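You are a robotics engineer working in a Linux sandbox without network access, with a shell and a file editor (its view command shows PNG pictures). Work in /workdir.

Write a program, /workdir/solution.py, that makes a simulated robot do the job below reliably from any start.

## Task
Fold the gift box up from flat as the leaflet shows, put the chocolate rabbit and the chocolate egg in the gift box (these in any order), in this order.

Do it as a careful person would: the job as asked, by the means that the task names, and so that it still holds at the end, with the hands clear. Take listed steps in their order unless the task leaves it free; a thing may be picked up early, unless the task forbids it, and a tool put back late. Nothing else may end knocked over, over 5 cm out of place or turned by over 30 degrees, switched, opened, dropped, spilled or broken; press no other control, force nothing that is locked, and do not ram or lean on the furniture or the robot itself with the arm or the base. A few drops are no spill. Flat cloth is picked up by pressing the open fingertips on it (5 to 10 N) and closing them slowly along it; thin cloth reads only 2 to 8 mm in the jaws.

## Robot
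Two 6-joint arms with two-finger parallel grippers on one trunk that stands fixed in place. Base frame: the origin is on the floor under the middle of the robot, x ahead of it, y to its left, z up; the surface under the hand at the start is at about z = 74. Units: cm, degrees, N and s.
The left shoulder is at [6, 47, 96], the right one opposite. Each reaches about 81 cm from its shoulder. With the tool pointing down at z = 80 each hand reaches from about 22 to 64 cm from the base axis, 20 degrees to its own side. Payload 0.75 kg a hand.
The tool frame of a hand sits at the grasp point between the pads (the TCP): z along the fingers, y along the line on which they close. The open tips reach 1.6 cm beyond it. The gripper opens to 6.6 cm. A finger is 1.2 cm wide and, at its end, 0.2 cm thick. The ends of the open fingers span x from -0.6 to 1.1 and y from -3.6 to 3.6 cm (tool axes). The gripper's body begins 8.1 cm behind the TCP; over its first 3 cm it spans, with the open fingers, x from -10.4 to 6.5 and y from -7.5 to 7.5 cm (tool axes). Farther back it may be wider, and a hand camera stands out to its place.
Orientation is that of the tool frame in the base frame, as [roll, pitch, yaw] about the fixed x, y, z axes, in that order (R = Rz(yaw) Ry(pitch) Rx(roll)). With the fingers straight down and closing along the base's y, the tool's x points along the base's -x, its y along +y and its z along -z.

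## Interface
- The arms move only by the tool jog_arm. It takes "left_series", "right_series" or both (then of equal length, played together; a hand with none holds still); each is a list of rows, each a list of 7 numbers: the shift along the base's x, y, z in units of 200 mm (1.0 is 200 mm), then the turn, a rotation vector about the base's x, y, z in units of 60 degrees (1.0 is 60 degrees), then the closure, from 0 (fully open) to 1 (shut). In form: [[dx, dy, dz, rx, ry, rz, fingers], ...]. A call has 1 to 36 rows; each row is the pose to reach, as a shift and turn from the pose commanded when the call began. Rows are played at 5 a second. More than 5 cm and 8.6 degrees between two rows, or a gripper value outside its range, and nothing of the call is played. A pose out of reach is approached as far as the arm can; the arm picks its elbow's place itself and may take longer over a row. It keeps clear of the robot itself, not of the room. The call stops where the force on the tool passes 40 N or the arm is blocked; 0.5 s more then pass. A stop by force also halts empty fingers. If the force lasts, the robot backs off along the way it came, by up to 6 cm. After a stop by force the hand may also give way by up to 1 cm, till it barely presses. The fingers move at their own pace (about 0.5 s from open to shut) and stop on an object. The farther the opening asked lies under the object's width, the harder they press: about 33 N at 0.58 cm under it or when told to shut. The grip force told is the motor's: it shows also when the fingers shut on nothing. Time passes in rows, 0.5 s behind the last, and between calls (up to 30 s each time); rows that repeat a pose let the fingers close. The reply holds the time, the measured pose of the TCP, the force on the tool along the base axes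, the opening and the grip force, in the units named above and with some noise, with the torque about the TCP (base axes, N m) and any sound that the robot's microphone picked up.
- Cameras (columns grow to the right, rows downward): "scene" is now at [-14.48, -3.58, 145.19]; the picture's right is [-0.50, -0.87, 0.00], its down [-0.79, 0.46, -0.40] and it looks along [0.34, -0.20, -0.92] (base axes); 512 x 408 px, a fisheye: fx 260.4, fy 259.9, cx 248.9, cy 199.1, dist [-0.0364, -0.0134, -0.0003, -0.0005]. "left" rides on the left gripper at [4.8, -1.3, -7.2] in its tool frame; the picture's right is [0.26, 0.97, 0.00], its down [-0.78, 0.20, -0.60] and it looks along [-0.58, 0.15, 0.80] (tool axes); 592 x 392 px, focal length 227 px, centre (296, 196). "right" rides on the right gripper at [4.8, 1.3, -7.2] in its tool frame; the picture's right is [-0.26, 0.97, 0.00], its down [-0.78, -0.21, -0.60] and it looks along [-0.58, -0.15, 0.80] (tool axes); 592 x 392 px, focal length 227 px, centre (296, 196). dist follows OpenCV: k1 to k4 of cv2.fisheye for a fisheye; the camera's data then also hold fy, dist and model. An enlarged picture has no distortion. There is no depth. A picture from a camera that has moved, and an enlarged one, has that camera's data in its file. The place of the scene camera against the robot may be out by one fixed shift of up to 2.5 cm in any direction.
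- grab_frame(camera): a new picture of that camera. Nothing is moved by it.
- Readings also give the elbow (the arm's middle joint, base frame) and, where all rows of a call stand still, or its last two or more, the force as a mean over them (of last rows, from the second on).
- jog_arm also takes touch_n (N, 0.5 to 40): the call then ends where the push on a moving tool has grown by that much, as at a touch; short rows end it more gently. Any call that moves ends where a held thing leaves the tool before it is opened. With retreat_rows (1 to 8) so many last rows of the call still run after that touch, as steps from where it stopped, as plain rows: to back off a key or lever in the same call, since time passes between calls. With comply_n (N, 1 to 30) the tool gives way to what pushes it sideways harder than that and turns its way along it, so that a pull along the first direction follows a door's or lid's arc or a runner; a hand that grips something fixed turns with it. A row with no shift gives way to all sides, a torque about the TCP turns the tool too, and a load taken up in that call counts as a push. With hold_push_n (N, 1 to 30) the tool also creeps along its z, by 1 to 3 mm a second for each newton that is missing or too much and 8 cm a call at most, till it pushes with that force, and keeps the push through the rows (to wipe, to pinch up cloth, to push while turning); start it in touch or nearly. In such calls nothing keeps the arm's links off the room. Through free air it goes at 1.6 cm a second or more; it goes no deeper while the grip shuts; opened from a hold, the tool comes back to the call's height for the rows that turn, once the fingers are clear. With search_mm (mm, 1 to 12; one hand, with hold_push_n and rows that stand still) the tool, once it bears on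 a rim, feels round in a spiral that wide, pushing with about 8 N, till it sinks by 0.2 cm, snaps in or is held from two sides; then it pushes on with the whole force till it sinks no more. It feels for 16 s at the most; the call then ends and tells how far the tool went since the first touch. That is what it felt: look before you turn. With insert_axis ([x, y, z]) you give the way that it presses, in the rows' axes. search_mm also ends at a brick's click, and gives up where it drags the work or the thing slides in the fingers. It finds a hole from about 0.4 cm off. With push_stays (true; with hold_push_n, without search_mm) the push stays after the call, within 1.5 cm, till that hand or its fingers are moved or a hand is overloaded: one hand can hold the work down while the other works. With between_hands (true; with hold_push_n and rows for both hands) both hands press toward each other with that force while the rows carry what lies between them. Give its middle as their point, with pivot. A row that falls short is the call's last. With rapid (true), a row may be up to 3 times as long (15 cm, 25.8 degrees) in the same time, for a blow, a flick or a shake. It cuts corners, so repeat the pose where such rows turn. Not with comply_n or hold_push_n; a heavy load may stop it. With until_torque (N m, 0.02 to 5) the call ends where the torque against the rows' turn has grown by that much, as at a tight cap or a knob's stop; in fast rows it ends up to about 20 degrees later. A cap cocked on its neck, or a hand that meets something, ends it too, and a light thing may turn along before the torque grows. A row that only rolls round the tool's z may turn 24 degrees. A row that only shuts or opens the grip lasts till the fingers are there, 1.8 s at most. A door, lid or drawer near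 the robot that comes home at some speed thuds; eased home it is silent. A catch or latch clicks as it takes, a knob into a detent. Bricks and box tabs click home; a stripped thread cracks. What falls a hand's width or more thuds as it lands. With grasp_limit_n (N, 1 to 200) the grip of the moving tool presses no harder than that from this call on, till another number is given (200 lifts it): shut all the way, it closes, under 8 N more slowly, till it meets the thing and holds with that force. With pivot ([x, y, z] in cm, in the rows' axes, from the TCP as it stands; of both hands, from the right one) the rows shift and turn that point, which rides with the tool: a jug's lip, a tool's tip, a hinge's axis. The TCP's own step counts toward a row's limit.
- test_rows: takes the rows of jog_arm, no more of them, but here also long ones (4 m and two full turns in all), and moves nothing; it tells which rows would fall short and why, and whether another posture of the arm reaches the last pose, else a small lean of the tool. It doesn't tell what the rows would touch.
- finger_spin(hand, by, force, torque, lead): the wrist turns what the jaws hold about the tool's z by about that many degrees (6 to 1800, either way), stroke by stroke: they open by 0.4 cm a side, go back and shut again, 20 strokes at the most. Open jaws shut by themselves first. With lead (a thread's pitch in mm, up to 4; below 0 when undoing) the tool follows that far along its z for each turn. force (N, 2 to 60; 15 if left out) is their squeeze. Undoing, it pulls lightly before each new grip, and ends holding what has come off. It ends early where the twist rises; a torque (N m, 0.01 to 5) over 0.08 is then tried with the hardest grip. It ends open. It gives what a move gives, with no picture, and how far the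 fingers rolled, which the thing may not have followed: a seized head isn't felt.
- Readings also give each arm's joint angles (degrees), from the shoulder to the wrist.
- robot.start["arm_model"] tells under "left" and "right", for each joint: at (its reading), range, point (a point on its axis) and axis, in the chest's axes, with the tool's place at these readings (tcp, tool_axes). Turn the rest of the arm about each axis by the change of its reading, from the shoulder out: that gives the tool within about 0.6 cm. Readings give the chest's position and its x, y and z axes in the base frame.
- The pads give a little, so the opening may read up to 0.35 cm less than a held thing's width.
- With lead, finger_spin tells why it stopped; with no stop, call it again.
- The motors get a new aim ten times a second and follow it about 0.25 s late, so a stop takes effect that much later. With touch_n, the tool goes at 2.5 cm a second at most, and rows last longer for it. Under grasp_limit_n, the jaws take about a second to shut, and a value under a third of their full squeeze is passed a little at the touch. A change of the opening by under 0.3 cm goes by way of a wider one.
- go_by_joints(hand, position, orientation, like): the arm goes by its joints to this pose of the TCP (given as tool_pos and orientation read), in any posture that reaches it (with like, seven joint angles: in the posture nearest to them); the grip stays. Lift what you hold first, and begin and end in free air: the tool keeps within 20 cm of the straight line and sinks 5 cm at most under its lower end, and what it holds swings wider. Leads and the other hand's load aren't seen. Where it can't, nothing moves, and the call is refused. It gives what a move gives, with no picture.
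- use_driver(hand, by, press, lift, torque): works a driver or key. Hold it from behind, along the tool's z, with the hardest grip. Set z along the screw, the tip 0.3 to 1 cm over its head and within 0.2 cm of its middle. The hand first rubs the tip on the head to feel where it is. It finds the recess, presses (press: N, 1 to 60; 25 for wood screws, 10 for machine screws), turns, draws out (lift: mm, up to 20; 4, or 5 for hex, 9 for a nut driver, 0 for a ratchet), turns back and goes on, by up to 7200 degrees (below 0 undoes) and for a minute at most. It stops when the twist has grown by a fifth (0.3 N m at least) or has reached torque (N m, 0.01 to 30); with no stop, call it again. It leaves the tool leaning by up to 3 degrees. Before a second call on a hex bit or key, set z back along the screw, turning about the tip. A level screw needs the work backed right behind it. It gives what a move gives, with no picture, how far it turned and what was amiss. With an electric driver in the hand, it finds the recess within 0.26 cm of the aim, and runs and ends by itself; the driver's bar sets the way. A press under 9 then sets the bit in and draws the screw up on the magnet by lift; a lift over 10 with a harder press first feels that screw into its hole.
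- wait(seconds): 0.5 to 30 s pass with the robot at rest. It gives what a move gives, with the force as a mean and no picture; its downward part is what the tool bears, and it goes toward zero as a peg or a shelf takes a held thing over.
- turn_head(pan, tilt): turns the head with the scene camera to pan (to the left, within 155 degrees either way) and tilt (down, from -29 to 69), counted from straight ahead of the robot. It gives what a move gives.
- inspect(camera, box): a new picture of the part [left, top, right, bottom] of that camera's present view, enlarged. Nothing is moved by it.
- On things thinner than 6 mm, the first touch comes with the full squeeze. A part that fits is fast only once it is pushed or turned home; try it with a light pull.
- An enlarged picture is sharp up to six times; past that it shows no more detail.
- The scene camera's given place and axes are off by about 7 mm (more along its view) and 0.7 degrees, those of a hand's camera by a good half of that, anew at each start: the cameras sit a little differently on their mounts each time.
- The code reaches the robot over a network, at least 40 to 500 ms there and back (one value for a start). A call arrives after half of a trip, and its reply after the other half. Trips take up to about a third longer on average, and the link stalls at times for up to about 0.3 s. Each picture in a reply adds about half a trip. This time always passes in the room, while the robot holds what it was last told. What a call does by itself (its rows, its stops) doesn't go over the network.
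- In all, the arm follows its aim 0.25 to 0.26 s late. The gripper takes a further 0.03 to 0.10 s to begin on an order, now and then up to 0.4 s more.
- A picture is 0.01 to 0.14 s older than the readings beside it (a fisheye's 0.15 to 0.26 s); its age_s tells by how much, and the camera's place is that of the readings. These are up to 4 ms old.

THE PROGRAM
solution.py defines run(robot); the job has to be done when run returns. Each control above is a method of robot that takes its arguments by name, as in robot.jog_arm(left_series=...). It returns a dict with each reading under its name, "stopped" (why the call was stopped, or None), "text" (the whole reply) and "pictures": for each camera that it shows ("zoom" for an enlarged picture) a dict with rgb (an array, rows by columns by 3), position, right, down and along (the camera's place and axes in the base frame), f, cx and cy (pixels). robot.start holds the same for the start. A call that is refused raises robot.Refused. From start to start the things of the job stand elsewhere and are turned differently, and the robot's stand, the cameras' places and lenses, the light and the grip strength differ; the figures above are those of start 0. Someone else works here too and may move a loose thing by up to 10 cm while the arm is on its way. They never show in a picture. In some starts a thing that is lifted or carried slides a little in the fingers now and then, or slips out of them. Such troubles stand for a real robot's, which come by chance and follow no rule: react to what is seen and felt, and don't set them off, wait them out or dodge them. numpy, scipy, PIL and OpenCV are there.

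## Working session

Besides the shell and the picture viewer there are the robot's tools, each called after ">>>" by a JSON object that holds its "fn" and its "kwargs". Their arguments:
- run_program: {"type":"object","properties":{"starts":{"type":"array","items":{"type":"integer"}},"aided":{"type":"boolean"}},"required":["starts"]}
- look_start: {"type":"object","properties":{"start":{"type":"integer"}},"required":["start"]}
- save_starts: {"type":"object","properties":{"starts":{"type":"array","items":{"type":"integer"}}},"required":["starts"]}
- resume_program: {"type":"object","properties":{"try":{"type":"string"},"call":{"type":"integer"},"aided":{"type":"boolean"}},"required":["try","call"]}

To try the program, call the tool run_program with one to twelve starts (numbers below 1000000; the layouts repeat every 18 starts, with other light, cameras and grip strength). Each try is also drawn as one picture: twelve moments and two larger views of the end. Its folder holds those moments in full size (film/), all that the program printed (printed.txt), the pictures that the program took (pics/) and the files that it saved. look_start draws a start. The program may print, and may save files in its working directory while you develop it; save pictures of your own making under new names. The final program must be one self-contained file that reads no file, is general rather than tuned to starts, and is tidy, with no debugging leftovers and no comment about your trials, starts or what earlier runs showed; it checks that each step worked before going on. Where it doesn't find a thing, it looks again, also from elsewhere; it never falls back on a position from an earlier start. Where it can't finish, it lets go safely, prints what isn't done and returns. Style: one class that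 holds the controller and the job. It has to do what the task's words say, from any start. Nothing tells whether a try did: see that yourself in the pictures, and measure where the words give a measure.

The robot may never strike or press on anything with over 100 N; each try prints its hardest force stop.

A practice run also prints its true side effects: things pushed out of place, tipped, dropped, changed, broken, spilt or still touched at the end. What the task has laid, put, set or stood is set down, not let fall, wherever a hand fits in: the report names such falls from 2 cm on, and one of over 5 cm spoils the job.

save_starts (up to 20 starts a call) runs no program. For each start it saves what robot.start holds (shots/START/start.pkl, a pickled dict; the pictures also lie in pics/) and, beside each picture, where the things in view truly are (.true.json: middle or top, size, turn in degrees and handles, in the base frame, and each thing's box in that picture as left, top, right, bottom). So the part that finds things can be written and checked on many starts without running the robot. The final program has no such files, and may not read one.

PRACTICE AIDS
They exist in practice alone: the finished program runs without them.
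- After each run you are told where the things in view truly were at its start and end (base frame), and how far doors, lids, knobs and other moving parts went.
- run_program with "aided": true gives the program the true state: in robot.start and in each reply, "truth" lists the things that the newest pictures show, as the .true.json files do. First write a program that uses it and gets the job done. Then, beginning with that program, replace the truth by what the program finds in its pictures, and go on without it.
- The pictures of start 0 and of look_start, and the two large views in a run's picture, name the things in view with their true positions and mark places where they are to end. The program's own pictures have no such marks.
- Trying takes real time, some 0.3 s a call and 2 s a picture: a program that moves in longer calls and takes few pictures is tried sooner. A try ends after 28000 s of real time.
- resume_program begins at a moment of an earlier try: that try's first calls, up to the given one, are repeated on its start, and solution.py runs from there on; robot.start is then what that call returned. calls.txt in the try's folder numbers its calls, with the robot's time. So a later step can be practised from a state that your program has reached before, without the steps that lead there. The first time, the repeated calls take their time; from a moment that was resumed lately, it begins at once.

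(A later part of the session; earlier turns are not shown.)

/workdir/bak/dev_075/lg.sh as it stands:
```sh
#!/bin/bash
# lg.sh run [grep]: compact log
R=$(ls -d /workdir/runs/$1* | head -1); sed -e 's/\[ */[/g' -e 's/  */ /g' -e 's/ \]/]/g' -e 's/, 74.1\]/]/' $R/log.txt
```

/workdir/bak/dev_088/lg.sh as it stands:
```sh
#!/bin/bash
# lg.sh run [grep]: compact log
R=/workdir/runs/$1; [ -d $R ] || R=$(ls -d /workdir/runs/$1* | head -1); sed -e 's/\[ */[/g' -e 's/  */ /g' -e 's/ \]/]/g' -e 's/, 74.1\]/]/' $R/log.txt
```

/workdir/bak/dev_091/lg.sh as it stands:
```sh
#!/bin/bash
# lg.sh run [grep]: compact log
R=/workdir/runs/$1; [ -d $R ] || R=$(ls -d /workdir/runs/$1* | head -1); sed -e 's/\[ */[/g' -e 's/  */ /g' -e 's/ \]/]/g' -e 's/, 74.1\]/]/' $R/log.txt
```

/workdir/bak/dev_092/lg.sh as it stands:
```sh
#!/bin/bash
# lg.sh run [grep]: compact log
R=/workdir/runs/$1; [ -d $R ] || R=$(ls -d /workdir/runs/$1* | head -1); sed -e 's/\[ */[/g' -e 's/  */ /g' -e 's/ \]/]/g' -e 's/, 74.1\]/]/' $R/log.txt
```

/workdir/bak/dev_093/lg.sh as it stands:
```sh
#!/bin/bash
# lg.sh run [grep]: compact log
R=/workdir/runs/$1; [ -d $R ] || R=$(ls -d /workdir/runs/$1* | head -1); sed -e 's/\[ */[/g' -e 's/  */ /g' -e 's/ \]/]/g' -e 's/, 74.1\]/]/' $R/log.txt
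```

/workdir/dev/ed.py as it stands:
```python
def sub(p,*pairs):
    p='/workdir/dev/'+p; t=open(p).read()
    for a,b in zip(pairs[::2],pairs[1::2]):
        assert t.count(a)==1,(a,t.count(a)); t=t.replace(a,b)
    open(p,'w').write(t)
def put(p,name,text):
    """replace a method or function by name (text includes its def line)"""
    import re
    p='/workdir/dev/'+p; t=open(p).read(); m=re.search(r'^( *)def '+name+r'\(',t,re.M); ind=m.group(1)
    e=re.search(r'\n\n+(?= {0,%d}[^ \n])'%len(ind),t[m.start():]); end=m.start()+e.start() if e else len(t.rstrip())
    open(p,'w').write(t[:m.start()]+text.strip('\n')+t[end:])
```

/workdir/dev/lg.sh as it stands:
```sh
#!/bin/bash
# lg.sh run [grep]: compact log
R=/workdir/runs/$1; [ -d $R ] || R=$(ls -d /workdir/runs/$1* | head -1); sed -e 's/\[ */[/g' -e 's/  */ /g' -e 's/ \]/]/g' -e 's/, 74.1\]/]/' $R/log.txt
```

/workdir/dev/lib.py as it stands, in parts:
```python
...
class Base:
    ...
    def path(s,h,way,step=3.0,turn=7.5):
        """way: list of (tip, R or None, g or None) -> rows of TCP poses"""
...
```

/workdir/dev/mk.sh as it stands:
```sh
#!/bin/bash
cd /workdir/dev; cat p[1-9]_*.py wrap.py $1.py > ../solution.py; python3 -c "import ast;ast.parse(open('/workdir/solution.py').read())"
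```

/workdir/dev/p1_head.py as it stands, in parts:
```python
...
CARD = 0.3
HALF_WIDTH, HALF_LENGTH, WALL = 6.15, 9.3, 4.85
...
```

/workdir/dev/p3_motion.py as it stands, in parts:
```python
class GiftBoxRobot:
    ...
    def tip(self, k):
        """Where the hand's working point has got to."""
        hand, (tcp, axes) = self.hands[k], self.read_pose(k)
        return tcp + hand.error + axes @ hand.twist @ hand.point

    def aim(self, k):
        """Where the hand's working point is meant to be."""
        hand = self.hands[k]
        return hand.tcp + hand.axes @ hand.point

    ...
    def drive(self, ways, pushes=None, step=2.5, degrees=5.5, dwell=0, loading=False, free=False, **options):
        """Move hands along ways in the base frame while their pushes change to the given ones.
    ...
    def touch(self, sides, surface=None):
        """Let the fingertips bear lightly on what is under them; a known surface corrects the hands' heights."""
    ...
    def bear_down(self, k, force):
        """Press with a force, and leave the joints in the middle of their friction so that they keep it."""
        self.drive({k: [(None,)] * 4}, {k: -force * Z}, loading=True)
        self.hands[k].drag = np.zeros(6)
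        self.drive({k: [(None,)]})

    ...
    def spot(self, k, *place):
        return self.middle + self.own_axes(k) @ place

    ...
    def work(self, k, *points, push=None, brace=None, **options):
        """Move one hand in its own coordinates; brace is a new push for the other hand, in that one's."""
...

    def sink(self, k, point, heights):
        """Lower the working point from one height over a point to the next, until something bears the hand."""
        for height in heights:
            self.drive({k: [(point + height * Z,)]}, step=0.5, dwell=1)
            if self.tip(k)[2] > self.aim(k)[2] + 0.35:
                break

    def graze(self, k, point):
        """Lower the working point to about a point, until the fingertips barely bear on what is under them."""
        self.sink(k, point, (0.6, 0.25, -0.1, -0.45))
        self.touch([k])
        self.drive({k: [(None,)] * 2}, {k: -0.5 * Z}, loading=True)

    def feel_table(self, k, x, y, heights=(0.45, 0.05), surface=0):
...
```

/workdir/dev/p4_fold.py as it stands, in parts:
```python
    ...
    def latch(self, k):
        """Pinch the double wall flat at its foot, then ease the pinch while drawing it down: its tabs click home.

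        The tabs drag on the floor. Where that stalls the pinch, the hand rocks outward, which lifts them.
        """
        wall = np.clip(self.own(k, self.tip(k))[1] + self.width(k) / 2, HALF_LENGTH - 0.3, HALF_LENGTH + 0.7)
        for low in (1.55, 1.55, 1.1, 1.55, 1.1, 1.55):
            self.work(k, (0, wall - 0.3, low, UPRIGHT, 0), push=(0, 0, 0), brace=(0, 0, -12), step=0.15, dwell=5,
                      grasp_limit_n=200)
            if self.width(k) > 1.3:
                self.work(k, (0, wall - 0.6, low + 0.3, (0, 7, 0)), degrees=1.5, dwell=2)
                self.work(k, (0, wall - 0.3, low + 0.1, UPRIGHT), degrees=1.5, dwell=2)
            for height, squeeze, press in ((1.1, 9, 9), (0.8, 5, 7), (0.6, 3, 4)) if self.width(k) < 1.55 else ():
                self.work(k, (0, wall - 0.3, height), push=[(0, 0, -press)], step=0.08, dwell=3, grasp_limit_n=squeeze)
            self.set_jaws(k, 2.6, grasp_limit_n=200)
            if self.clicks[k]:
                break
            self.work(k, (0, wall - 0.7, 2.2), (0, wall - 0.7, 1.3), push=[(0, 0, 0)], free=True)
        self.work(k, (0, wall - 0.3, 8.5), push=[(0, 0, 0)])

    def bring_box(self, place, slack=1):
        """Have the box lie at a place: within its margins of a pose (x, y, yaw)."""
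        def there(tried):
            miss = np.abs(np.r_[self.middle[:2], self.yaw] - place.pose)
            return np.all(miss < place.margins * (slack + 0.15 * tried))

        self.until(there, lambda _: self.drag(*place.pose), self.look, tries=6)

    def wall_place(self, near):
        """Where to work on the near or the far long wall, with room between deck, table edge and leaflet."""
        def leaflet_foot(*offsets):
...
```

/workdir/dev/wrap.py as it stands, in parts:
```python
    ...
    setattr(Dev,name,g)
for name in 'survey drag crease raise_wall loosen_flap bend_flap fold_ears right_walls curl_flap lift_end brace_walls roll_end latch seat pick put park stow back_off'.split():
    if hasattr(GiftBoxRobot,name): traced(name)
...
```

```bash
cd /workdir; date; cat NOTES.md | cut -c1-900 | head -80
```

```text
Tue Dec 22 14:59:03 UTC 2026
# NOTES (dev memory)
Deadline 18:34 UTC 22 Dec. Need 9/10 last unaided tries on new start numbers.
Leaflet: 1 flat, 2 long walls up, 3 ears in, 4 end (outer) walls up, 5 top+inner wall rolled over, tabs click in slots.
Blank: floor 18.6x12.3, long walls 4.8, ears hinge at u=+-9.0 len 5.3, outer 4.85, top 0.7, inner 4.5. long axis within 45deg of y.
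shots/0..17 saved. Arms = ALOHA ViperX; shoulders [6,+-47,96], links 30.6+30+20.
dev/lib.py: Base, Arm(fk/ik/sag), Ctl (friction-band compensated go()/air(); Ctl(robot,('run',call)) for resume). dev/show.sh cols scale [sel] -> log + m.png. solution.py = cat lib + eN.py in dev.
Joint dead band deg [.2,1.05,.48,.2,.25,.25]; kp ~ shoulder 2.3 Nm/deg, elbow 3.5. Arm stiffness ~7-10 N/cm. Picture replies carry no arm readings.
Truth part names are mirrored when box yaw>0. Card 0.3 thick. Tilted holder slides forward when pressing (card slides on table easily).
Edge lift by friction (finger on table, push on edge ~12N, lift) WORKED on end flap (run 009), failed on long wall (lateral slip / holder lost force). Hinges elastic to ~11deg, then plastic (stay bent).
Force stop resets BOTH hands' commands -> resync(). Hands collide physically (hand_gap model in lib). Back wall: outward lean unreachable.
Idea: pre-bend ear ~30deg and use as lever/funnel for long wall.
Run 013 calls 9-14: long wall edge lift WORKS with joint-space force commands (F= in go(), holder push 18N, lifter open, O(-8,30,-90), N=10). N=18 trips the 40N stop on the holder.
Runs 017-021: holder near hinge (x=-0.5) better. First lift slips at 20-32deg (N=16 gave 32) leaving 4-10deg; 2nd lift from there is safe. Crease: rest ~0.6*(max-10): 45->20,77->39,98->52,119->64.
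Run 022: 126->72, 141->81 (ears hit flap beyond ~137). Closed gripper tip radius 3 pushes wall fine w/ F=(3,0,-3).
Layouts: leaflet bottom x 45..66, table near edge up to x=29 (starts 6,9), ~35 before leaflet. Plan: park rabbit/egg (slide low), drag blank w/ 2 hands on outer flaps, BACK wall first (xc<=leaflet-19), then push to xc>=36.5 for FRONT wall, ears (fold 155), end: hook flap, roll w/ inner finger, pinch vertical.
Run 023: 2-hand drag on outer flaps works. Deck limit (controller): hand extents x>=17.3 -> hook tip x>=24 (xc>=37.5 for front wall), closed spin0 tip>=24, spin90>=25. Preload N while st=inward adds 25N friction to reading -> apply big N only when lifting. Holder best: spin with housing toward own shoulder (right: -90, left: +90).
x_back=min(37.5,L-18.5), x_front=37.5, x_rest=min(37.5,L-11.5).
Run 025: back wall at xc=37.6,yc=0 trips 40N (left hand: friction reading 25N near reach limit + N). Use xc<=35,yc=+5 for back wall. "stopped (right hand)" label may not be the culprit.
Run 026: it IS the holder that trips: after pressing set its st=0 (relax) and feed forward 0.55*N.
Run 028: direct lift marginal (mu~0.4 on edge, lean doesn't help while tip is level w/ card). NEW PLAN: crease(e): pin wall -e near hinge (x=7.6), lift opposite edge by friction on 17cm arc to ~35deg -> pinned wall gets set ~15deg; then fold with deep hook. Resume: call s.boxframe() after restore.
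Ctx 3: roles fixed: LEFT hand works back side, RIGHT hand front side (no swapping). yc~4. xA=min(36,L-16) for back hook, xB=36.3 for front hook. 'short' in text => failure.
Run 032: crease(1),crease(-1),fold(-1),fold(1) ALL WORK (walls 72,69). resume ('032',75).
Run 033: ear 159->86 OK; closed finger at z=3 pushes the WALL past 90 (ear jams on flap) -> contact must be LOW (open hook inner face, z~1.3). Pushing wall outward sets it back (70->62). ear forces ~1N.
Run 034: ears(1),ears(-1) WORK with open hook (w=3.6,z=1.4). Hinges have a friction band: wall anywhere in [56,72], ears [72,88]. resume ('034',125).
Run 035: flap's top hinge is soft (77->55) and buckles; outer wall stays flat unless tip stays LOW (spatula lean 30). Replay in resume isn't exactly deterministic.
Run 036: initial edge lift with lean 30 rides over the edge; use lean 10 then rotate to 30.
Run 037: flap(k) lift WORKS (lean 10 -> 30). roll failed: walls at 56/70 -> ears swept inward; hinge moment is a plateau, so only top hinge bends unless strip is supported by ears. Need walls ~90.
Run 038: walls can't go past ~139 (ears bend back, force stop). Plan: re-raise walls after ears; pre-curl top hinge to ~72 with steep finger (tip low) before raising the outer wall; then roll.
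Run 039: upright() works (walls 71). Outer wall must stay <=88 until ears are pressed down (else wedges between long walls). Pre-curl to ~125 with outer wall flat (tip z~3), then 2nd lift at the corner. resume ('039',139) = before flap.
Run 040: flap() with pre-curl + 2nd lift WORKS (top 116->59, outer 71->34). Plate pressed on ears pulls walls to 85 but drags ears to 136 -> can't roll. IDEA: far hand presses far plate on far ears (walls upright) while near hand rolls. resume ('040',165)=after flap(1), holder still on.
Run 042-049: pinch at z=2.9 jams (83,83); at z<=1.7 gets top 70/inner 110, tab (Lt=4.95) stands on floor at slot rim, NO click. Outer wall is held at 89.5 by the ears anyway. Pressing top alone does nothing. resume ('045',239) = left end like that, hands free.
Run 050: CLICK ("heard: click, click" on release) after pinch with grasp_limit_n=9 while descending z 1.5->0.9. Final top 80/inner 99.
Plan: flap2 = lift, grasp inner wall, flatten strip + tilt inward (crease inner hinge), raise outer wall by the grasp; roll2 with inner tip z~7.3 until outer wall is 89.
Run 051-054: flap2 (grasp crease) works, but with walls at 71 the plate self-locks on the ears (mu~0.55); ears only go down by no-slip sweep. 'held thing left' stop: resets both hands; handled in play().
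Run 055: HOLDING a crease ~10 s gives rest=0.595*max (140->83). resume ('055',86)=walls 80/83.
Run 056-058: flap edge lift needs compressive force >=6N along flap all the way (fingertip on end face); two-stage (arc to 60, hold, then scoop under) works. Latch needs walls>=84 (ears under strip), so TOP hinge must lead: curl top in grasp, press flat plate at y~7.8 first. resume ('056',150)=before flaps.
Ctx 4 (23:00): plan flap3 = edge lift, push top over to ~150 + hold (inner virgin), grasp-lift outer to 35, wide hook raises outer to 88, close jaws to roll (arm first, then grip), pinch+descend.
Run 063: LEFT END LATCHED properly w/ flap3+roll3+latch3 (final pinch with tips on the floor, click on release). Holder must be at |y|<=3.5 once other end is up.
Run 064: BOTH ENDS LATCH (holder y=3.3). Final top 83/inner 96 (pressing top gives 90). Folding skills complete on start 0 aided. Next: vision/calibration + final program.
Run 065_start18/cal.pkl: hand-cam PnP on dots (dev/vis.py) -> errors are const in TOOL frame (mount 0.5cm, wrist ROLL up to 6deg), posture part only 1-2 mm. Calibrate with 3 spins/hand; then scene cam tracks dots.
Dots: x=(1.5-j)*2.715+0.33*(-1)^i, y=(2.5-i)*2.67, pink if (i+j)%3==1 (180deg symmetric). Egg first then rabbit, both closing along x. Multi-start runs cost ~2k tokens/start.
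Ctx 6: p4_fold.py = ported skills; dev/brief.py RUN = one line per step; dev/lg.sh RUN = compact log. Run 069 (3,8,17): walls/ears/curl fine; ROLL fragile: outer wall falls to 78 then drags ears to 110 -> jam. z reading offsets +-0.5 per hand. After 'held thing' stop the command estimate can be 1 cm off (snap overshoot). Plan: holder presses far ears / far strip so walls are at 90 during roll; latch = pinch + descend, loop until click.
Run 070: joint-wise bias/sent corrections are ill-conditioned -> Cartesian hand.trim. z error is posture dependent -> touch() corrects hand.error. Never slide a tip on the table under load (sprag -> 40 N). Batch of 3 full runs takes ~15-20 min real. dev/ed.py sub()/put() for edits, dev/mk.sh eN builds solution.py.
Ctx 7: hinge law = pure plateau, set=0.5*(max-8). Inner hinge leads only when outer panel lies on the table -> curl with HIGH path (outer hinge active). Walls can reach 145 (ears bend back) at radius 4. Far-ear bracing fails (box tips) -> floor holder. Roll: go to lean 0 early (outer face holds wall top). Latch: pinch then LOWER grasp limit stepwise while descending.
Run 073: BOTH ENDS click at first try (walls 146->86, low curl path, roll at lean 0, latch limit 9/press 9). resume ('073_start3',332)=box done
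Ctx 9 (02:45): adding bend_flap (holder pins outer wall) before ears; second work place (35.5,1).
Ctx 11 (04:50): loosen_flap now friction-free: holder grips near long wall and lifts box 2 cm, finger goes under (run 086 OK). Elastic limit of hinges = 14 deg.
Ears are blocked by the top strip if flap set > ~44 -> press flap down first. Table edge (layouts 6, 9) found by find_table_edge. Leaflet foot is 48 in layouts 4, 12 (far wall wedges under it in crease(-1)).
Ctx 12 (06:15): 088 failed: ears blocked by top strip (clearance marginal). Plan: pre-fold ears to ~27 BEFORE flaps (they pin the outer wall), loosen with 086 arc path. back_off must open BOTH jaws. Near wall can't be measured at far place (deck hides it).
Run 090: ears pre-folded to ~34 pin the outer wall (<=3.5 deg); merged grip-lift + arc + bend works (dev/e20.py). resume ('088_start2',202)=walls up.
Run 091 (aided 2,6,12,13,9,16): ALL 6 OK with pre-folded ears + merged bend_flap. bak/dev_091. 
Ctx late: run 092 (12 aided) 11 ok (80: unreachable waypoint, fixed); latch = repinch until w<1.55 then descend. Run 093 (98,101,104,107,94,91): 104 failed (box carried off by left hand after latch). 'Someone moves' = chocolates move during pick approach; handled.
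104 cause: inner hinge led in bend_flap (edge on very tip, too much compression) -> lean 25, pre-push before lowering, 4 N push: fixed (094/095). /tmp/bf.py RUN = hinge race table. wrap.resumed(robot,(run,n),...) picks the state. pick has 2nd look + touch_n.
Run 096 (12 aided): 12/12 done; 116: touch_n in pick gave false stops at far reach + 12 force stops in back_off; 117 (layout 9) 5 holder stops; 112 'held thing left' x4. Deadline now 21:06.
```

```bash
cd /workdir; for r in runs/105*; do echo "## $r"; grep -E '^==' $r/log.txt | sed -e 's/== //' -e 's/ #.*//' -e 's/\[\]//' | tr '\n' ' ' | sed -e "s/'//g" -e 's/fold_ears/ears/g' -e 's/raise_wall/wall/g' -e 's/_flap//g' -e 's/_end//g'; echo; grep -E 'STOP|ERR|gap|short' $r/log.txt | cut -c1-110 | sort | uniq -c | head -5; done
```

```text
## runs/105_start1008
survey calibrate park[rabbit] pick[rabbit] put[rabbit, 0] drag[0] calibrate crease[1] drag[0] crease[-1] wall[-1] drag[0] wall[1] drag[1, 0] ears[1, 30] bend[1] ears[-1, 30] bend[-1] ears[1, 90] ears[-1, 90] right_walls[-1] curl[1] lift[1] roll[1] latch[1] curl[-1] lift[-1] roll[-1] latch[-1] stow[egg] pick[egg] put[egg] stow[rabbit] pick[rabbit] put[rabbit] 
      1    STOP stopped in row 5 (left hand): the held thing left the tool; the commanded pose is now the measured one
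## runs/105_start130
survey calibrate park[egg] pick[egg] put[egg, 0] park[rabbit] pick[rabbit] put[rabbit, 0] drag calibrate crease[1] drag crease[-1] wall[-1] drag wall[1] drag[1, 0] ears[1, 30] bend[1] ears[-1, 30] bend[-1] ears[1, 90] ears[-1, 90] right_walls[-1] curl[1] lift[1] roll[1] latch[1] curl[-1] lift[-1] roll[-1] latch[-1] stow[egg] pick[egg] put[egg] stow[rabbit] pick[rabbit] put[rabbit] 
## runs/105_start145
survey calibrate park[rabbit] pick[rabbit] put[rabbit, 0] drag[0] drag[0] calibrate crease[1] drag[0] crease[-1] wall[-1] drag[0] wall[1] drag[1, 0] ears[1, 30] bend[1] ears[-1, 30] bend[-1] ears[1, 90] ears[-1, 90] right_walls[-1] curl[1] lift[1] roll[1] latch[1] curl[-1] lift[-1] roll[-1] latch[-1] stow[egg] pick[egg] put[egg] stow[rabbit] pick[rabbit] put[rabbit] 
      1    STOP stopped in row 5 (left hand): the held thing left the tool; the commanded pose is now the measured one
## runs/105_start146
survey calibrate park[rabbit] pick[rabbit] put[rabbit, 0] drag[0] drag[0] calibrate crease[1] drag[0] crease[-1] wall[-1] drag[0] wall[1] drag[1, 0] ears[1, 30] bend[1] ears[-1, 30] bend[-1] ears[1, 90] ears[-1, 90] right_walls[-1] curl[1] lift[1] roll[1] latch[1] curl[-1] lift[-1] roll[-1] latch[-1] stow[egg] pick[egg] put[egg] stow[rabbit] pick[rabbit] put[rabbit] 
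      1    STOP stopped in row 3 (right hand): the held thing left the tool; the commanded pose is now the measured on
      1    STOP stopped in row 6 (left hand): the held thing left the tool; the commanded pose is now the measured one
## runs/105_start147
survey calibrate park[egg] pick[egg] put[egg, 0] drag[0] calibrate crease[1] drag[0] crease[-1] wall[-1] drag[0] wall[1] drag[1, 0] ears[1, 30] bend[1] ears[-1, 30] bend[-1] ears[1, 90] ears[-1, 90] right_walls[-1] curl[1] lift[1] roll[1] latch[1] curl[-1] lift[-1] roll[-1] latch[-1] stow[egg] pick[egg] put[egg] stow[rabbit] pick[rabbit] put[rabbit] 
      1    STOP stopped in row 2 (left hand): the held thing left the tool; the commanded pose is now the measured one
      1    STOP stopped in row 3 (left hand): the held thing left the tool; the commanded pose is now the measured one
      1    STOP stopped in row 5 (left hand): the held thing left the tool; the commanded pose is now the measured one
## runs/105_start149
survey calibrate park[egg] pick[egg] put[egg, 0] park[rabbit] pick[rabbit] put[rabbit, 0] drag[0] calibrate crease[1] drag[0] drag[0] crease[1] drag[0] crease[-1] wall[-1] drag[0] wall[1] drag[1, 0] ears[1, 30] bend[1] ears[-1, 30] bend[-1] ears[1, 90] ears[-1, 90] right_walls[-1] curl[1] lift[1] roll[1] latch[1] curl[-1] lift[-1] roll[-1] latch[-1] stow[egg] pick[egg] put[egg] stow[rabbit] pick[rabbit] put[rabbit] 
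      1    STOP stopped in row 7 (left hand): the held thing left the tool; the commanded pose is now the measured one
      1    gap -0.3
      1    gap -0.5
## runs/105_start150
survey calibrate park[rabbit] pick[rabbit] put[rabbit, 0] drag[0] calibrate crease[1] drag[0] crease[-1] wall[-1] drag[0] wall[1] drag[1, 0] ears[1, 30] bend[1] ears[-1, 30] bend[-1] ears[1, 90] ears[-1, 90] right_walls[-1] curl[1] lift[1] roll[1] latch[1] curl[-1] lift[-1] roll[-1] latch[-1] stow[egg] pick[egg] put[egg] stow[rabbit] pick[rabbit] put[rabbit] 
      1    STOP stopped in row 1 (right hand): the held thing left the tool; the commanded pose is now the measured on
      1    STOP stopped in row 6 (right hand): the held thing left the tool; the commanded pose is now the measured on
      1    gap -0.2
## runs/105_start151
survey calibrate park[rabbit] pick[rabbit] put[rabbit, 0] drag[0] calibrate crease[1] drag crease[-1] drag wall[-1] drag[0] wall[1] drag[1, 0] ears[1, 30] bend[1] ears[-1, 30] bend[-1] ears[1, 90] ears[-1, 90] right_walls[-1] curl[1] lift[1] roll[1] latch[1] curl[-1] lift[-1] roll[-1] latch[-1] stow[egg] pick[egg] put[egg] stow[rabbit] pick[rabbit] put[rabbit] 
      1    STOP stopped in row 3 (right hand): the held thing left the tool; the commanded pose is now the measured on
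      1    STOP stopped in row 6 (left hand): the held thing left the tool; the commanded pose is now the measured one
## runs/105_start152
survey calibrate park[rabbit] pick[rabbit] put[rabbit, 0] drag[0] calibrate crease[1] drag[0] crease[-1] wall[-1] drag[0] wall[1] drag[1, 0] ears[1, 30] bend[1] ears[-1, 30] bend[-1] ears[1, 90] ears[-1, 90] right_walls[-1] curl[1] lift[1] roll[1] latch[1] curl[-1] lift[-1] roll[-1] latch[-1] stow[egg] pick[egg] put[egg] stow[rabbit] pick[rabbit] put[rabbit] 
      1    STOP stopped in row 5 (left hand): the held thing left the tool; the commanded pose is now the measured one
      1    gap -0.2
## runs/105_start153
survey calibrate park[rabbit] pick[rabbit] put[rabbit, 0] back_off drag[0] calibrate crease[1] drag[0] crease[-1] wall[-1] drag[0] wall[1] drag[1, 0] ears[1, 30] bend[1] ears[-1, 30] bend[-1] ears[1, 90] ears[-1, 90] right_walls[-1] curl[1] lift[1] roll[1] latch[1] curl[-1] lift[-1] roll[-1] latch[-1] stow[egg] pick[egg] put[egg] stow[rabbit] pick[rabbit] put[rabbit] 
      1    STOP stopped in row 2 (left hand): the force on the tool passed its limit at 40 N (the readings are from af
      1    STOP stopped in row 3 (right hand): the held thing left the tool; the commanded pose is now the measured on
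      1 ERR park stopped in row 2 (left hand): the force on the tool passed its limit at 40 N (the readings are from a
      1 ERR put stopped in row 2 (left hand): the force on the tool passed its limit at 40 N (the readings are from af
## runs/105_start154
survey calibrate park[rabbit] pick[rabbit] put[rabbit, 0] drag[0] calibrate crease[1] drag[0] crease[-1] wall[-1] drag[0] wall[1] drag[1, 0] ears[1, 30] bend[1] ears[-1, 30] bend[-1] ears[1, 90] ears[-1, 90] right_walls[-1] curl[1] lift[1] roll[1] latch[1] curl[-1] lift[-1] roll[-1] latch[-1] stow[egg] pick[egg] back_off stow[egg] pick[egg] put[egg] stow[rabbit] pick[rabbit] put[rabbit] 
      2    STOP stopped in row 1 (left hand): the held thing left the tool; the commanded pose is now the measured one
      1    STOP stopped in row 10 (right hand): the held thing left the tool; the commanded pose is now the measured o
      1    STOP stopped in row 6 (left hand): the held thing left the tool; the commanded pose is now the measured one
      1    STOP stopped in row 7 (right hand): the held thing left the tool; the commanded pose is now the measured on
      1 ERR stow stopped in row 10 (right hand): the held thing left the tool; the commanded pose is now the measured 
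## runs/105_start156
survey calibrate park[egg] pick[egg] put[egg, 0] park[rabbit] pick[rabbit] put[rabbit, 0] drag calibrate crease[1] drag crease[-1] wall[-1] drag wall[1] drag[1, 0] ears[1, 30] bend[1] ears[-1, 30] bend[-1] ears[1, 90] ears[-1, 90] right_walls[-1] curl[1] lift[1] roll[1] latch[1] curl[-1] lift[-1] roll[-1] latch[-1] stow[egg] pick[egg] put[egg] stow[rabbit] pick[rabbit] put[rabbit] 
      1    STOP stopped in row 5 (right hand): the held thing left the tool; the commanded pose is now the measured on
      1    gap -0.2
```

```bash
cd /workdir; mkdir -p bak/dev_105; cp dev/p[1-5]_*.py dev/wrap.py bak/dev_105/; dev/lg.sh 105_start153 | awk '/== park/{f=1} /== drag/{f=0} f' | cut -c1-170; echo; dev/lg.sh 105_start154 | awk '/== stow..egg/{f=1} /== stow..rabbit/{f=0} f' | cut -c1-170; grep -h -A2 'cal 1' runs/105_start153/log.txt runs/105_start150/log.txt runs/105_start147/log.txt
```

```text
== park['rabbit'] #35
#36 l[-11.2 54.6 27.3] e[0.2 -0.1 0.3] F10 w6.6 r[4.1 23. 27.] e[-0.3 0. -0.] F8 w6.6
#37 rabbit r0 [38.9 17.7] y142 m0.10 true [39.0, 18.4] 144.0
== pick['rabbit'] #37
 grasp 1 [0. -0.] spin -128 turn 0 score 1.2
#38 l[-3.5 33.9 10.7] e[0.1 -0. -0.2] F6 w6.6
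#39 rabbit r0 [39.8 18.1] y143 m0.11 true [39.0, 18.4] 144.0
#40 l[-2.6 34.5 9.4] e[0.1 -0. 0.] F14 w6.6
#42 l[-2.6 34.8 2.4] e[0.1 0.3 -0.] F5 w6.6
#43 l[-2.7 34.8 1.8] e[0. 0.2 0.] F7 w6.6
#44 l[-2.7 34.8 1.6] e[-0. 0.2 0.2] F10 w6.5
#45 l[-2.7 34.7 1.6] e[0. 0.2 0.5] F18 w6.5
#46 l[-2.7 34.7 1.6] e[0. 0.2 0.5] F21 w6.5
#47 l[-2.8 34.7 1.6] e[-0. 0.2 0.] F12 w6.6
#48 l[-2.9 34.6 1.6] e[-0.2 0.1 0.] F8 w4.7
#49 l[-3. 34.6 2.] e[-0.2 0.1 0.1] F10 w4.7 rabbit=[38.9, 18.5, 78.3]144,1
#50 l[-2.9 34.6 2.8] e[-0.2 0.1 0.1] F9 w4.7 rabbit=[38.9, 18.5, 79.1]144,1
#51 l[-6.8 57.2 3.1] e[-0.2 0. 0.4] F14 w4.7 rabbit=[36.9, 41.1, 79.3]143,1
== put['rabbit', 0] #51
#52 l[-7.1 57.2 1.9] e[-0.5 0.1 -0.3] F6 w4.7 rabbit=[36.6, 41.2, 78.2]143,0
#53 l[-7.1 57.2 1.6] e[-0.5 0.1 -0.2] F21 w4.7 rabbit=[36.6, 41.2, 77.9]143,0
#54 l[-7.1 57.2 1.6] e[-0.5 0.1 0.1] F27 w4.7
 STOP stopped in row 2 (left hand): the force on the tool passed its limit at 40 N (the readings are from after the stop); the commanded pose is now the mea
#55 l[-7.1 57.2 1.6] e[0. 0. 0.] F7 w4.7
ERR put stopped in row 2 (left hand): the force on the tool passed its limit at 40 N (the readings are from after the stop); the commanded pose is now the measured one
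ERR park stopped in row 2 (left hand): the force on the tool passed its limit at 40 N (the readings are from after the stop); the commanded pose is now the measured one
== back_off[] #55
#56 l[-7.4 57.4 1.6] e[-0.3 0.2 0.] F12 w6.0
#57 l[-7.1 57.2 9.7] e[-0. 0. -0.3] F8 w6.2
#58 r[3.9 23. 27.] e[-0. -0. 0.] F4 w6.6
#59 r[4. 23.1 26.8] e[0. 0. -0.2] F7 w6.6
#60 l[-7.4 57.3 9.7] e[-0.3 0. -0.3] F5 w6.6
#61 l[-7.3 57.2 10.] e[-0.2 -0. 0.] F6 w6.6
#62 r[4. 23.1 26.7] e[0.1 0. -0.3] F4 w6.6
#63 r[4. 23. 26.9] e[0. -0. -0.1] F6 w6.6
#64 l[-6.9 56.8 14.3] e[0.4 0. 0.3] F10 w6.6
#65 l[-11.2 54.7 27.5] e[0.1 -0. 0.5] F8 w6.6 r[4.5 22.9 27.3] e[0.1 -0.1 0.3] F9 w6.6
#66 rabbit unseen true [36.7, 41.2] 143.0
#67 rabbit r0 [36.6 40.4] y140 m0.11 true [36.7, 41.2] 143.0
#68 l[-6.4 41. 14.2] e[0.2 -0.1 0.2] F6 w6.6 r[2.8 1. 14.2] e[0. 0.3 0.2] F13 w6.6
#69 look [39.4 -16.5] -5.2 scale 1.000 err [-0.1 -0.5] -0.2 

== stow['egg'] #551
== pick['egg'] #551
 grasp -1 [0. -0.] spin 20 turn 69 score 1.2
#552 r[-0.3 34. 8.3] e[0.2 0.3 -0.2] F6 w6.6
#553 egg r0 [36.6 -33.1] y283 m0.05 true [37.1, -33.2] 15.0
#554 r[-1.3 33.8 7.2] e[-0.2 -0.2 0.2] F12 w6.6
#556 r[-1.1 34.1 2.3] e[-0. 0.1 -0.1] F7 w6.6
#557 r[-1.1 34.1 1.7] e[-0. 0.1 -0.1] F6 w6.6
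#558 r[-1.1 34.1 1.4] e[0. 0.1 -0.] F10 w6.6
#559 r[-1.1 34.1 1.4] e[0. 0.1 0.3] F20 w6.6
#560 r[-1.2 34.1 1.4] e[-0. 0.1 0.7] F31 w6.6
#561 r[-1.2 34. 1.4] e[-0.1 0.1 0.7] F32 w6.6
#562 r[-1.1 34. 1.4] e[-0. 0. 0.] F10 w6.6
#563 r[-1.1 33.7 1.4] e[0. -0.3 0.] F3 w4.6
#564 r[-1.2 33.7 1.9] e[-0.1 -0.3 0.2] F13 w4.6 egg=[37.2, -33.0, 76.0]15,0
#565 glance [0. 0.] err [-0. 0.3] 
#566 r[-1.2 33.7 2.8] e[-0.1 -0.3 0.1] F11 w4.6 egg=[37.2, -33.0, 76.9]15,0
 STOP stopped in row 10 (right hand): the held thing left the tool; the commanded pose is now the measured one
#567 r[-0.7 19.9 2.3] e[0. 0. 0.] F13 w2.9 egg=[35.0, -21.3, 75.5]64,0
ERR stow stopped in row 10 (right hand): the held thing left the tool; the commanded pose is now the measured one
== back_off[] #567
#568 r[-0.6 20.1 2.1] e[0.1 0.3 -0.2] F15 w4.4 egg=[34.8, -21.8, 75.5]60,0
#569 r[-0.8 20. 10.3] e[-0.1 0.1 0.3] F6 w4.4
#570 l[-3.9 37.9 27.5] e[-0. 0. 0.] F7 w1.5
#571 l[-4. 38. 27.1] e[-0.1 0. -0.4] F8 w1.5
#572 r[-0.7 20.1 9.9] e[0. 0.2 -0.1] F9 w5.9
#573 r[-0.6 20.2 10.] e[0.1 0.3 -0.] F7 w5.9
#574 l[-4.2 38. 27.] e[-0.3 0.1 -0.4] F14 w3.0
#575 l[-4. 38. 27.7] e[-0.1 0.1 0.3] F8 w3.0
#576 r[-1.2 19.3 14.3] e[-0.1 -0.1 0.3] F10 w5.9
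#577 l[-3.9 38.1 27.] e[0. 0.1 0.] F7 w3.0 r[2.2 39.9 27.2] e[-0.2 -0.1 0.2] F9 w5.9
#578 egg r0 [33.9 -21.4] y331 m0.06 true [34.8, -21.8] 60.0
== stow['egg'] #579
== pick['egg'] #579
 grasp -1 [0. -0.] spin 61 turn 28 score 1.2
#580 r[1.9 22.5 8.5] e[0.1 0.1 0.] F6 w6.6
#581 egg r0 [34.5 -22.] y330 m0.04 true [34.8, -21.8] 60.0
#582 r[1.1 23.1 7.1] e[-0.1 0.1 0.1] F7 w6.6
#584 r[1.2 23.1 2.6] e[-0. 0.2 0.2] F7 w6.6
#585 r[1.2 23.2 1.8] e[0. 0.2 0.] F6 w6.6
#586 r[1.3 23.2 1.4] e[0.1 0.3 -0.] F9 w6.6
#587 r[1.3 23.2 1.4] e[0.1 0.2 0.3] F20 w6.6
#588 r[1.2 23.2 1.4] e[0.1 0.2 0.6] F30 w6.6
#589 r[1.2 23.2 1.4] e[0. 0.2 0.6] F35 w6.6
#590 r[1. 22.9 1.5] e[-0.1 -0. 0.1] F5 w6.6
#591 r[1. 22.9 1.5] e[-0.2 -0.1 0.1] F2 w4.6
#592 r[1.1 22.8 1.8] e[-0.1 -0.2 0.1] F13 w4.6 egg=[34.7, -21.8, 75.8]60,0
#593 glance [0. 0.] err [-0. 0.3] 
#594 r[1.1 22.9 2.8] e[-0.1 -0.2 0.1] F11 w4.6 egg=[34.7, -21.8, 76.8]60,0
#595 r[-0.1 4.2 8.1] e[-0.1 -0. 0.3] F22 w4.6 egg=[36.1, -3.1, 82.2]89,1
#596 glance [0. 0.] err [-0. 0.3] 
== put['egg'] #596
#597 r[0.2 4.1 2.4] e[0.2 -0.1 -0.1] F5 w4.6 egg=[35.8, -3.1, 76.5]90,0
#598 r[0.2 4.2 2.] e[0.2 -0. -0.1] F5 w4.6 egg=[35.8, -3.1, 76.0]90,0
#599 r[0.2 4.2 1.8] e[0.2 0. 0.] F9 w4.6
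#600 r[0.2 4.2 1.7] e[0.2 -0. 0.3] F15 w4.6
#601 r[0.1 4.1 1.7] e[0.1 -0.1 0.6] F20 w4.6
#602 r[0.1 4. 1.6] e[0.1 -0.2 0.6] F29 w4.6
#603 r[0.1 4. 1.7] e[0.1 -0.2 0.] F3 w4.6
#604 r[0. 4. 1.6] e[0. -0.2 -0.] F15 w5.9
#605 r[-0.1 3.9 11.6] e[-0.1 -0.3 0.1] F10 w6.0
#606 r[-0.1 3.4 14.1] e[-0.1 -0.3 0.1] F9 w6.0
#607 l[-3.9 38.1 26.9] e[0. 0.1 -0.1] F2 w3.0 r[2.3 39.5 27.3] e[-0. -0.5 0.3] F14 w6.0
#608 egg r0 [35.6 -3.] y4 m0.14 true [36.0, -3.0] 90.0
#610 l[-4. 37.9 26.9] e[0. 0.1 -0.1] F1 w3.0 r[2.5 39.8 27.3] e[0. -0.4 0.3] F12 w6.0
#611 rabbit r0 [42.8 41.1] y78 m0.08 true [42.9, 41.1] 78.0
   cal 1 [0.41, -0.15, 0.48] [0.29, -0.12, -0.02] [-0.  -0.4 -3.4]
   cal -1 [-0.41, 0.15, -0.19] [0.41, -0.47, 0.35] [ 0.2 -1.3 -4.8]
   scene [-0.62, 0.75, 0.79]
--
   cal 1 [0.53, -0.59, 0.28] [0.3, -0.12, -0.05] [ 0.3 -0.4 -3.7]
   cal -1 [-0.53, 0.59, 0.17] [0.37, -0.49, 0.35] [-0.8 -1.4 -4.3]
   scene [-0.37, 0.34, 0.79]
--
   cal 1 [0.16, 0.18, 0.73] [0.46, 0.46, 0.18] [ 0.4  1.1 -1.9]
   cal -1 [-0.16, -0.18, -0.06] [-0.58, -0.02, 0.5] [ 0.4 -0.  -0.7]
   scene [0.34, -0.95, 0.43]
--
   cal 1 [0.17, 0.13, 0.6] [0.46, 0.44, 0.17] [ 0.3  0.5 -2.8]
   cal -1 [-0.17, -0.13, -0.0] [-0.57, -0.01, 0.56] [ 0.4  0.1 -0.7]
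   scene [0.29, -0.91, 0.43]
--
   cal 1 [0.21, 0.18, 0.37] [0.36, -0.13, -0.26] [ 0.3 -0.1 -2.8]
   cal -1 [-0.21, -0.18, -0.56] [-0.01, -0.19, 0.46] [ 0.9  0.4 -0.1]
   scene [0.34, -1.91, -0.64]
--
   cal 1 [0.15, 0.06, 0.2] [0.35, -0.15, -0.3] [ 0.2 -0.3 -3.1]
   cal -1 [-0.15, -0.06, -0.46] [-0.01, -0.16, 0.43] [ 1.2  0.6 -0.4]
   scene [0.28, -1.9, -0.64]
```

View /workdir/runs/105_start154/film.png

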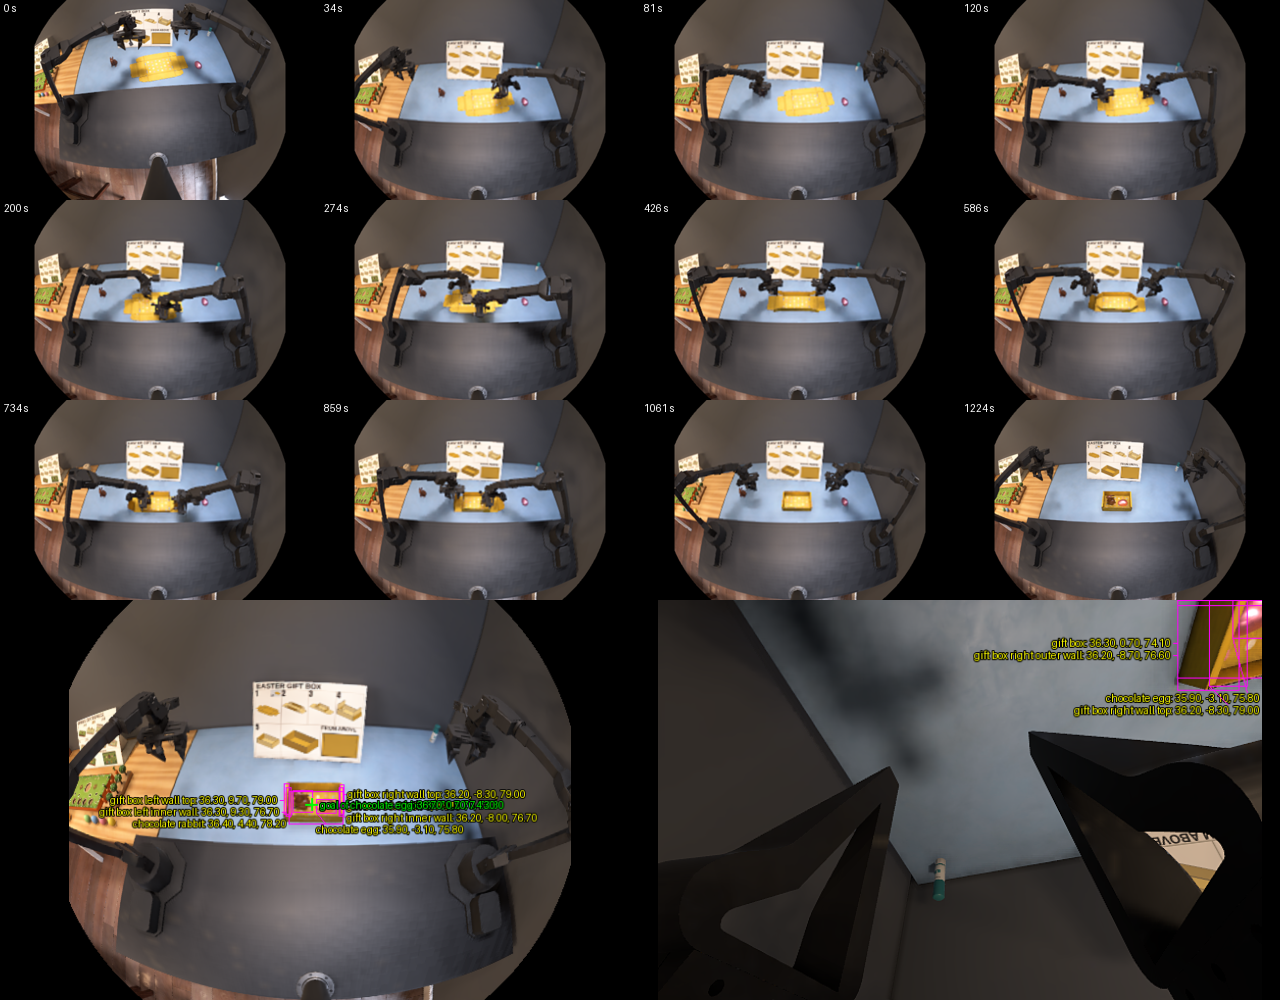

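```bash
cd /workdir; for n in 145 149 154; do echo "#### $n"; dev/lg.sh 105_start$n | awk '/== latch/{f=1} /== (curl|stow)/{f=0} f' | cut -c1-150 | sed -e 's/ r\[[^]]*\] e\[[^]]*\] F[0-9]* w0.[0-9]//' -e 's/stopped in.*left the tool.*/held/'; done | head -120; grep -l 'def seat' -r dev bak | head
```

```text
#### 145
== latch[1] #463
#464 l[-0.1 8.9 1.7] e[-0.1 -0.1 0.2] F16 w0.8 RIW=108 RWT=72
 heard: click, click
#465 l[-0.1 8.9 1.1] e[-0.1 -0.1 0.] F19 w0.9 RIW=92 RWT=89
#466 l[-0.1 9. 0.7] e[-0.1 -0.1 -0.1] F12 w0.9
#467 l[-0.1 9. 0.7] e[-0.1 -0.1 0.1] F11 w0.9
#468 l[-0.3 9.2 0.3] e[-0.3 0.1 -0.3] F13 w2.6 RIW=90
#469 l[0.2 8.8 8.6] e[0.2 -0.2 0.1] F9 w2.6
#470 l[0.2 8.8 8.7] e[0.2 -0.2 0.2] F8 w2.6
#471
#472 l[-0.7 23.6 14.2] e[0.2 -0.1 0.2] F13 w2.6
#473 look [36.7 0.9] -2.9 scale 1.000 err [0.2 0.2] 0.1 
 folds w88 w88 e90 e0 f160 f45 e90 e105 e90 e90
#474 egg r0 [32.9 -31.4] y341 m0.07 true [33.3, -31.7] 71.0
#474 rabbit r0 [37.7 41.1] y46 m0.12 true [38.2, 40.9] 41.0
== latch[-1] #527
#528 r[0.3 8.4 1.6] e[0.3 -0.5 0.1] F26 w1.7 l[-0.2 3.4 0.5] e[-0. 0.1 -0.] F9 w0.0 LIW=86 LWT=81
#529 LIW=112 LWT=68
#530 LIW=103 LWT=77
 heard: click, click
#531 LIW=99 LWT=82
#532
#533
#534 r[0.2 8.9 0.4] e[0.2 -0. -0.2] F12 w2.5 LIW=97
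#535 r[0.1 8.8 8.3] e[0.1 -0. -0.2] F11 w2.6
#536 l[-0. 3.3 0.6] e[0.1 -0. 0.] F12 w0.0 r[0.1 8.8 8.4] e[0.1 -0.1 -0.1] F10 w2.6
#537 l[0.2 3.2 9.4] e[0.3 -0.1 0.4] F9 w0.0
#538 l[-1.3 23.8 14.5] e[0.1 -0. 0.5] F14 w0.0 r[-0.4 18.2 14.1] e[0.2 0.1 0.1] F16 w2.6
#539 look [36.9 1.3] -2.2 scale 1.001 err [0.1 0.3] -0.2 
 folds w88 w88 e90 e90 f165 f165 e120 e105 e105 e90
#540 l[-5.3 37.7 27.8] e[0.1 0.2 0.8] F10 w0.0 r[2.5 40.4 26.9] e[0.2 0.1 -0.1] F10 w2.6
#541 egg r0 [32.9 -31.3] y343 m0.06 true [33.3, -31.7] 71.0
#### 149
== latch[1] #548
#549 l[-0.1 8.9 1.6] e[-0.1 -0.1 0.1] F16 w0.8 RIW=109 RWT=71
 heard: click, click
#550 l[-0.3 8.9 0.9] e[-0.3 -0.1 -0.2] F13 w0.9 RIW=98 RWT=82
#551 l[-0.3 8.9 0.6] e[-0.3 -0.1 -0.2] F11 w0.9
#552 l[-0.3 8.9 0.6] e[-0.3 -0.1 0.] F12 w0.9
#553 l[-0.1 9.2 0.6] e[-0.1 0.2 -0.] F14 w2.6 RIW=96
#554 l[0.3 9.1 8.6] e[0.3 0.1 0.1] F10 w2.6
#555 l[0.3 9.1 8.7] e[0.3 0. 0.2] F10 w2.6
#556
#557 l[0.3 23.6 14.3] e[0. 0. 0.3] F15 w2.6
#558 look [36.4 1.4] -0.2 scale 0.998 err [-0.2 0.3] -0.2 
 folds w88 w88 e90 e0 f145 f50 e105 e105 e90 e90
#559 egg r0 [35.2 -34.8] y2 m0.04 true [36.2, -35.4] 94.0
#559 rabbit r0 [45.5 41.] y120 m0.13 true [45.7, 41.1] 121.0
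== latch[-1] #612
#613 r[0.2 8.5 1.8] e[0.2 -0.4 0.2] F7 w1.6 l[-0.1 3.3 0.6] e[-0.1 0. 0.] F11 w0.0 LIW=87 LWT=80
#614 LIW=110 LWT=70
#615 LIW=103 LWT=78
 heard: click, click
#616 LIW=98 LOW=90 LWT=82
#617
#618
#619 r[0.1 8.8 0.7] e[0.1 -0.1 0.1] F6 w2.6 LIW=96
#620 r[0.1 8.8 8.6] e[0.1 -0.1 0.1] F9 w2.6
#621 l[-0. 3.3 0.6] e[-0. 0. 0.] F1 w0.0 r[0. 8.8 8.7] e[0. -0.1 0.2] F8 w2.6
#622 l[0.2 3.1 9.3] e[0.2 -0.1 0.3] F10 w0.0
#623 l[0.1 23.6 14.3] e[0.2 -0. 0.3] F16 w0.0 r[-0.2 18.5 14.3] e[-0.1 0. 0.3] F15 w2.6
#624 look [36.6 1.6] 0.4 scale 0.999 err [-0.2 0.3] -0.6 
 folds w88 w88 e90 e90 f135 f160 e90 e105 e105 e90
#625 l[-3.3 37.5 27.3] e[-0. 0. 0.3] F10 w0.0 r[3.9 40.5 27.3] e[0. -0. 0.3] F9 w2.6
#626 egg r0 [35.3 -34.8] y3 m0.05 true [36.2, -35.4] 94.0
#### 154
== latch[1] #473
#474 l[-0.1 8.9 1.8] e[-0.1 -0.2 0.3] F22 w0.8 LIW=109 LWT=71
 heard: click, click
#475 l[-0.1 8.9 1.7] e[-0.1 -0.1 0.6] F22 w0.8 LIW=100 LWT=81
#476 l[-0. 8.9 1.6] e[-0. -0.2 0.8] F25 w0.9 LOW=90
#477 l[-0. 8.9 1.6] e[-0. -0.2 1.] F27 w0.9 LIW=97 LWT=84
#478 l[-0.2 9.3 0.3] e[-0.2 0.2 -0.3] F10 w2.5 LIW=95
#479 l[0.2 9.1 8.4] e[0.2 0.1 -0.1] F9 w2.6
#480 l[0.2 9.1 8.5] e[0.2 0. 0.] F8 w2.6
#481
#482 l[0.8 23.6 13.9] e[0.1 0.1 -0.1] F15 w2.6
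#483 look [35.6 1.4] -1.3 scale 1.001 err [-0.1 0.3] -0.3 
 folds w88 w88 e90 e0 f160 f45 e90 e105 e90 e90
#484 egg r0 [35.9 -32.7] y288 m0.07 true [37.1, -33.2] 15.0
#484 rabbit r0 [42.6 41.] y80 m0.08 true [42.9, 41.1] 78.0
== latch[-1] #538
#539 l[-0.2 3.5 0.5] e[-0. 0.1 -0.] F13 w0.0 RIW=108 RWT=73
 heard: click, click
#540 RIW=97 RWT=84
#541
#542
#543 r[0.1 9. 0.6] e[0.1 -0.1 0.] F4 w2.6 RIW=95
#544 r[-0.1 9.1 8.5] e[-0.1 0.1 0.] F9 w2.6
#545 l[-0.2 3.5 0.6] e[-0. 0. 0.] F3 w0.0 r[-0.1 9.1 8.6] e[-0.1 0.1 0.1] F9 w2.6
#546 l[-0.4 3.6 9.] e[-0.2 0.2 -0.] F9 w0.0
#547 l[-0.2 24.1 14.1] e[-0.1 0. 0.1] F15 w0.0 r[-0.9 18.1 13.9] e[0.1 0.1 -0.1] F15 w2.6
#548 look [36.1 0.9] -1.2 scale 1.002 err [-0.1 0.2] -0.2 
 folds w88 w88 e90 e90 f160 f165 e90 e105 e75 e90
#549 l[-4.1 37.9 26.9] e[-0.1 -0.1 -0.1] F9 w0.0 r[2.5 39.9 27.1] e[0.2 -0. 0.1] F9 w2.6
#550 egg r0 [36. -32.7] y290 m0.08 true [37.1, -33.2] 15.0
```

```bash
cd /workdir/dev; cat > /tmp/e.py <<'E'
import sys; sys.path.insert(0,'/workdir/dev')
from ed import *
put('p3_motion.py','sink','''
    def sink(self, k, point, heights):
        """Lower the working point from one height over a point to the next, until the hand stays behind."""
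        allowed = 0.35
        for height in heights:
            self.drive({k: [(point + height * Z,)]}, step=0.5, dwell=1)
            lag = self.tip(k)[2] - self.aim(k)[2]
            if lag > allowed:
                break
            allowed = min(0.35, lag + 0.22)
''')
put('p3_motion.py','graze','''
    def graze(self, k, point):
        """Lower the working point to about a point, until the fingertips barely bear on what is under them."""
        self.sink(k, point, (0.6, 0.3, 0, -0.3, -0.6))
        self.drive({k: [(np.r_[point[:2], self.tip(k)[2]],)] * 2}, {k: -0.5 * Z}, loading=True)
''')
sub('p4_fold.py','''            if self.clicks[k]:
                break
            self.work(k, (0, wall - 0.7, 2.2), (0, wall - 0.7, 1.3), push=[(0, 0, 0)], free=True)
        self.work(k, (0, wall - 0.3, 8.5), push=[(0, 0, 0)])
''','''            if self.clicks[k]:
                break
            self.work(k, (0, wall - 0.7, 2.2), (0, wall - 0.7, 1.3), push=[(0, 0, 0)], free=True)
        self.work(k, (0, wall - 0.3, 8.5), push=[(0, 0, 0)])
        if self.clicks[k]:
            self.seat(k, wall - 0.6)

    def seat(self, k, y):
        """Press the top of the latched wall flat."""
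        self.work(k, (0, y, 7.5, (0, 0, 90)), (0, y, 6.2), degrees=7, free=True)
        self.sink(k, self.spot(k, 0, y, WALL + CARD), (0.45, 0.05))
        self.touch([k])
        self.bear_down(k, 13)
        self.work(k, (0, y, 8.5), push=[(0, 0, 0)])
''')
E
python3 /tmp/e.py; ./mk.sh e14
```

```text
(no output)
```

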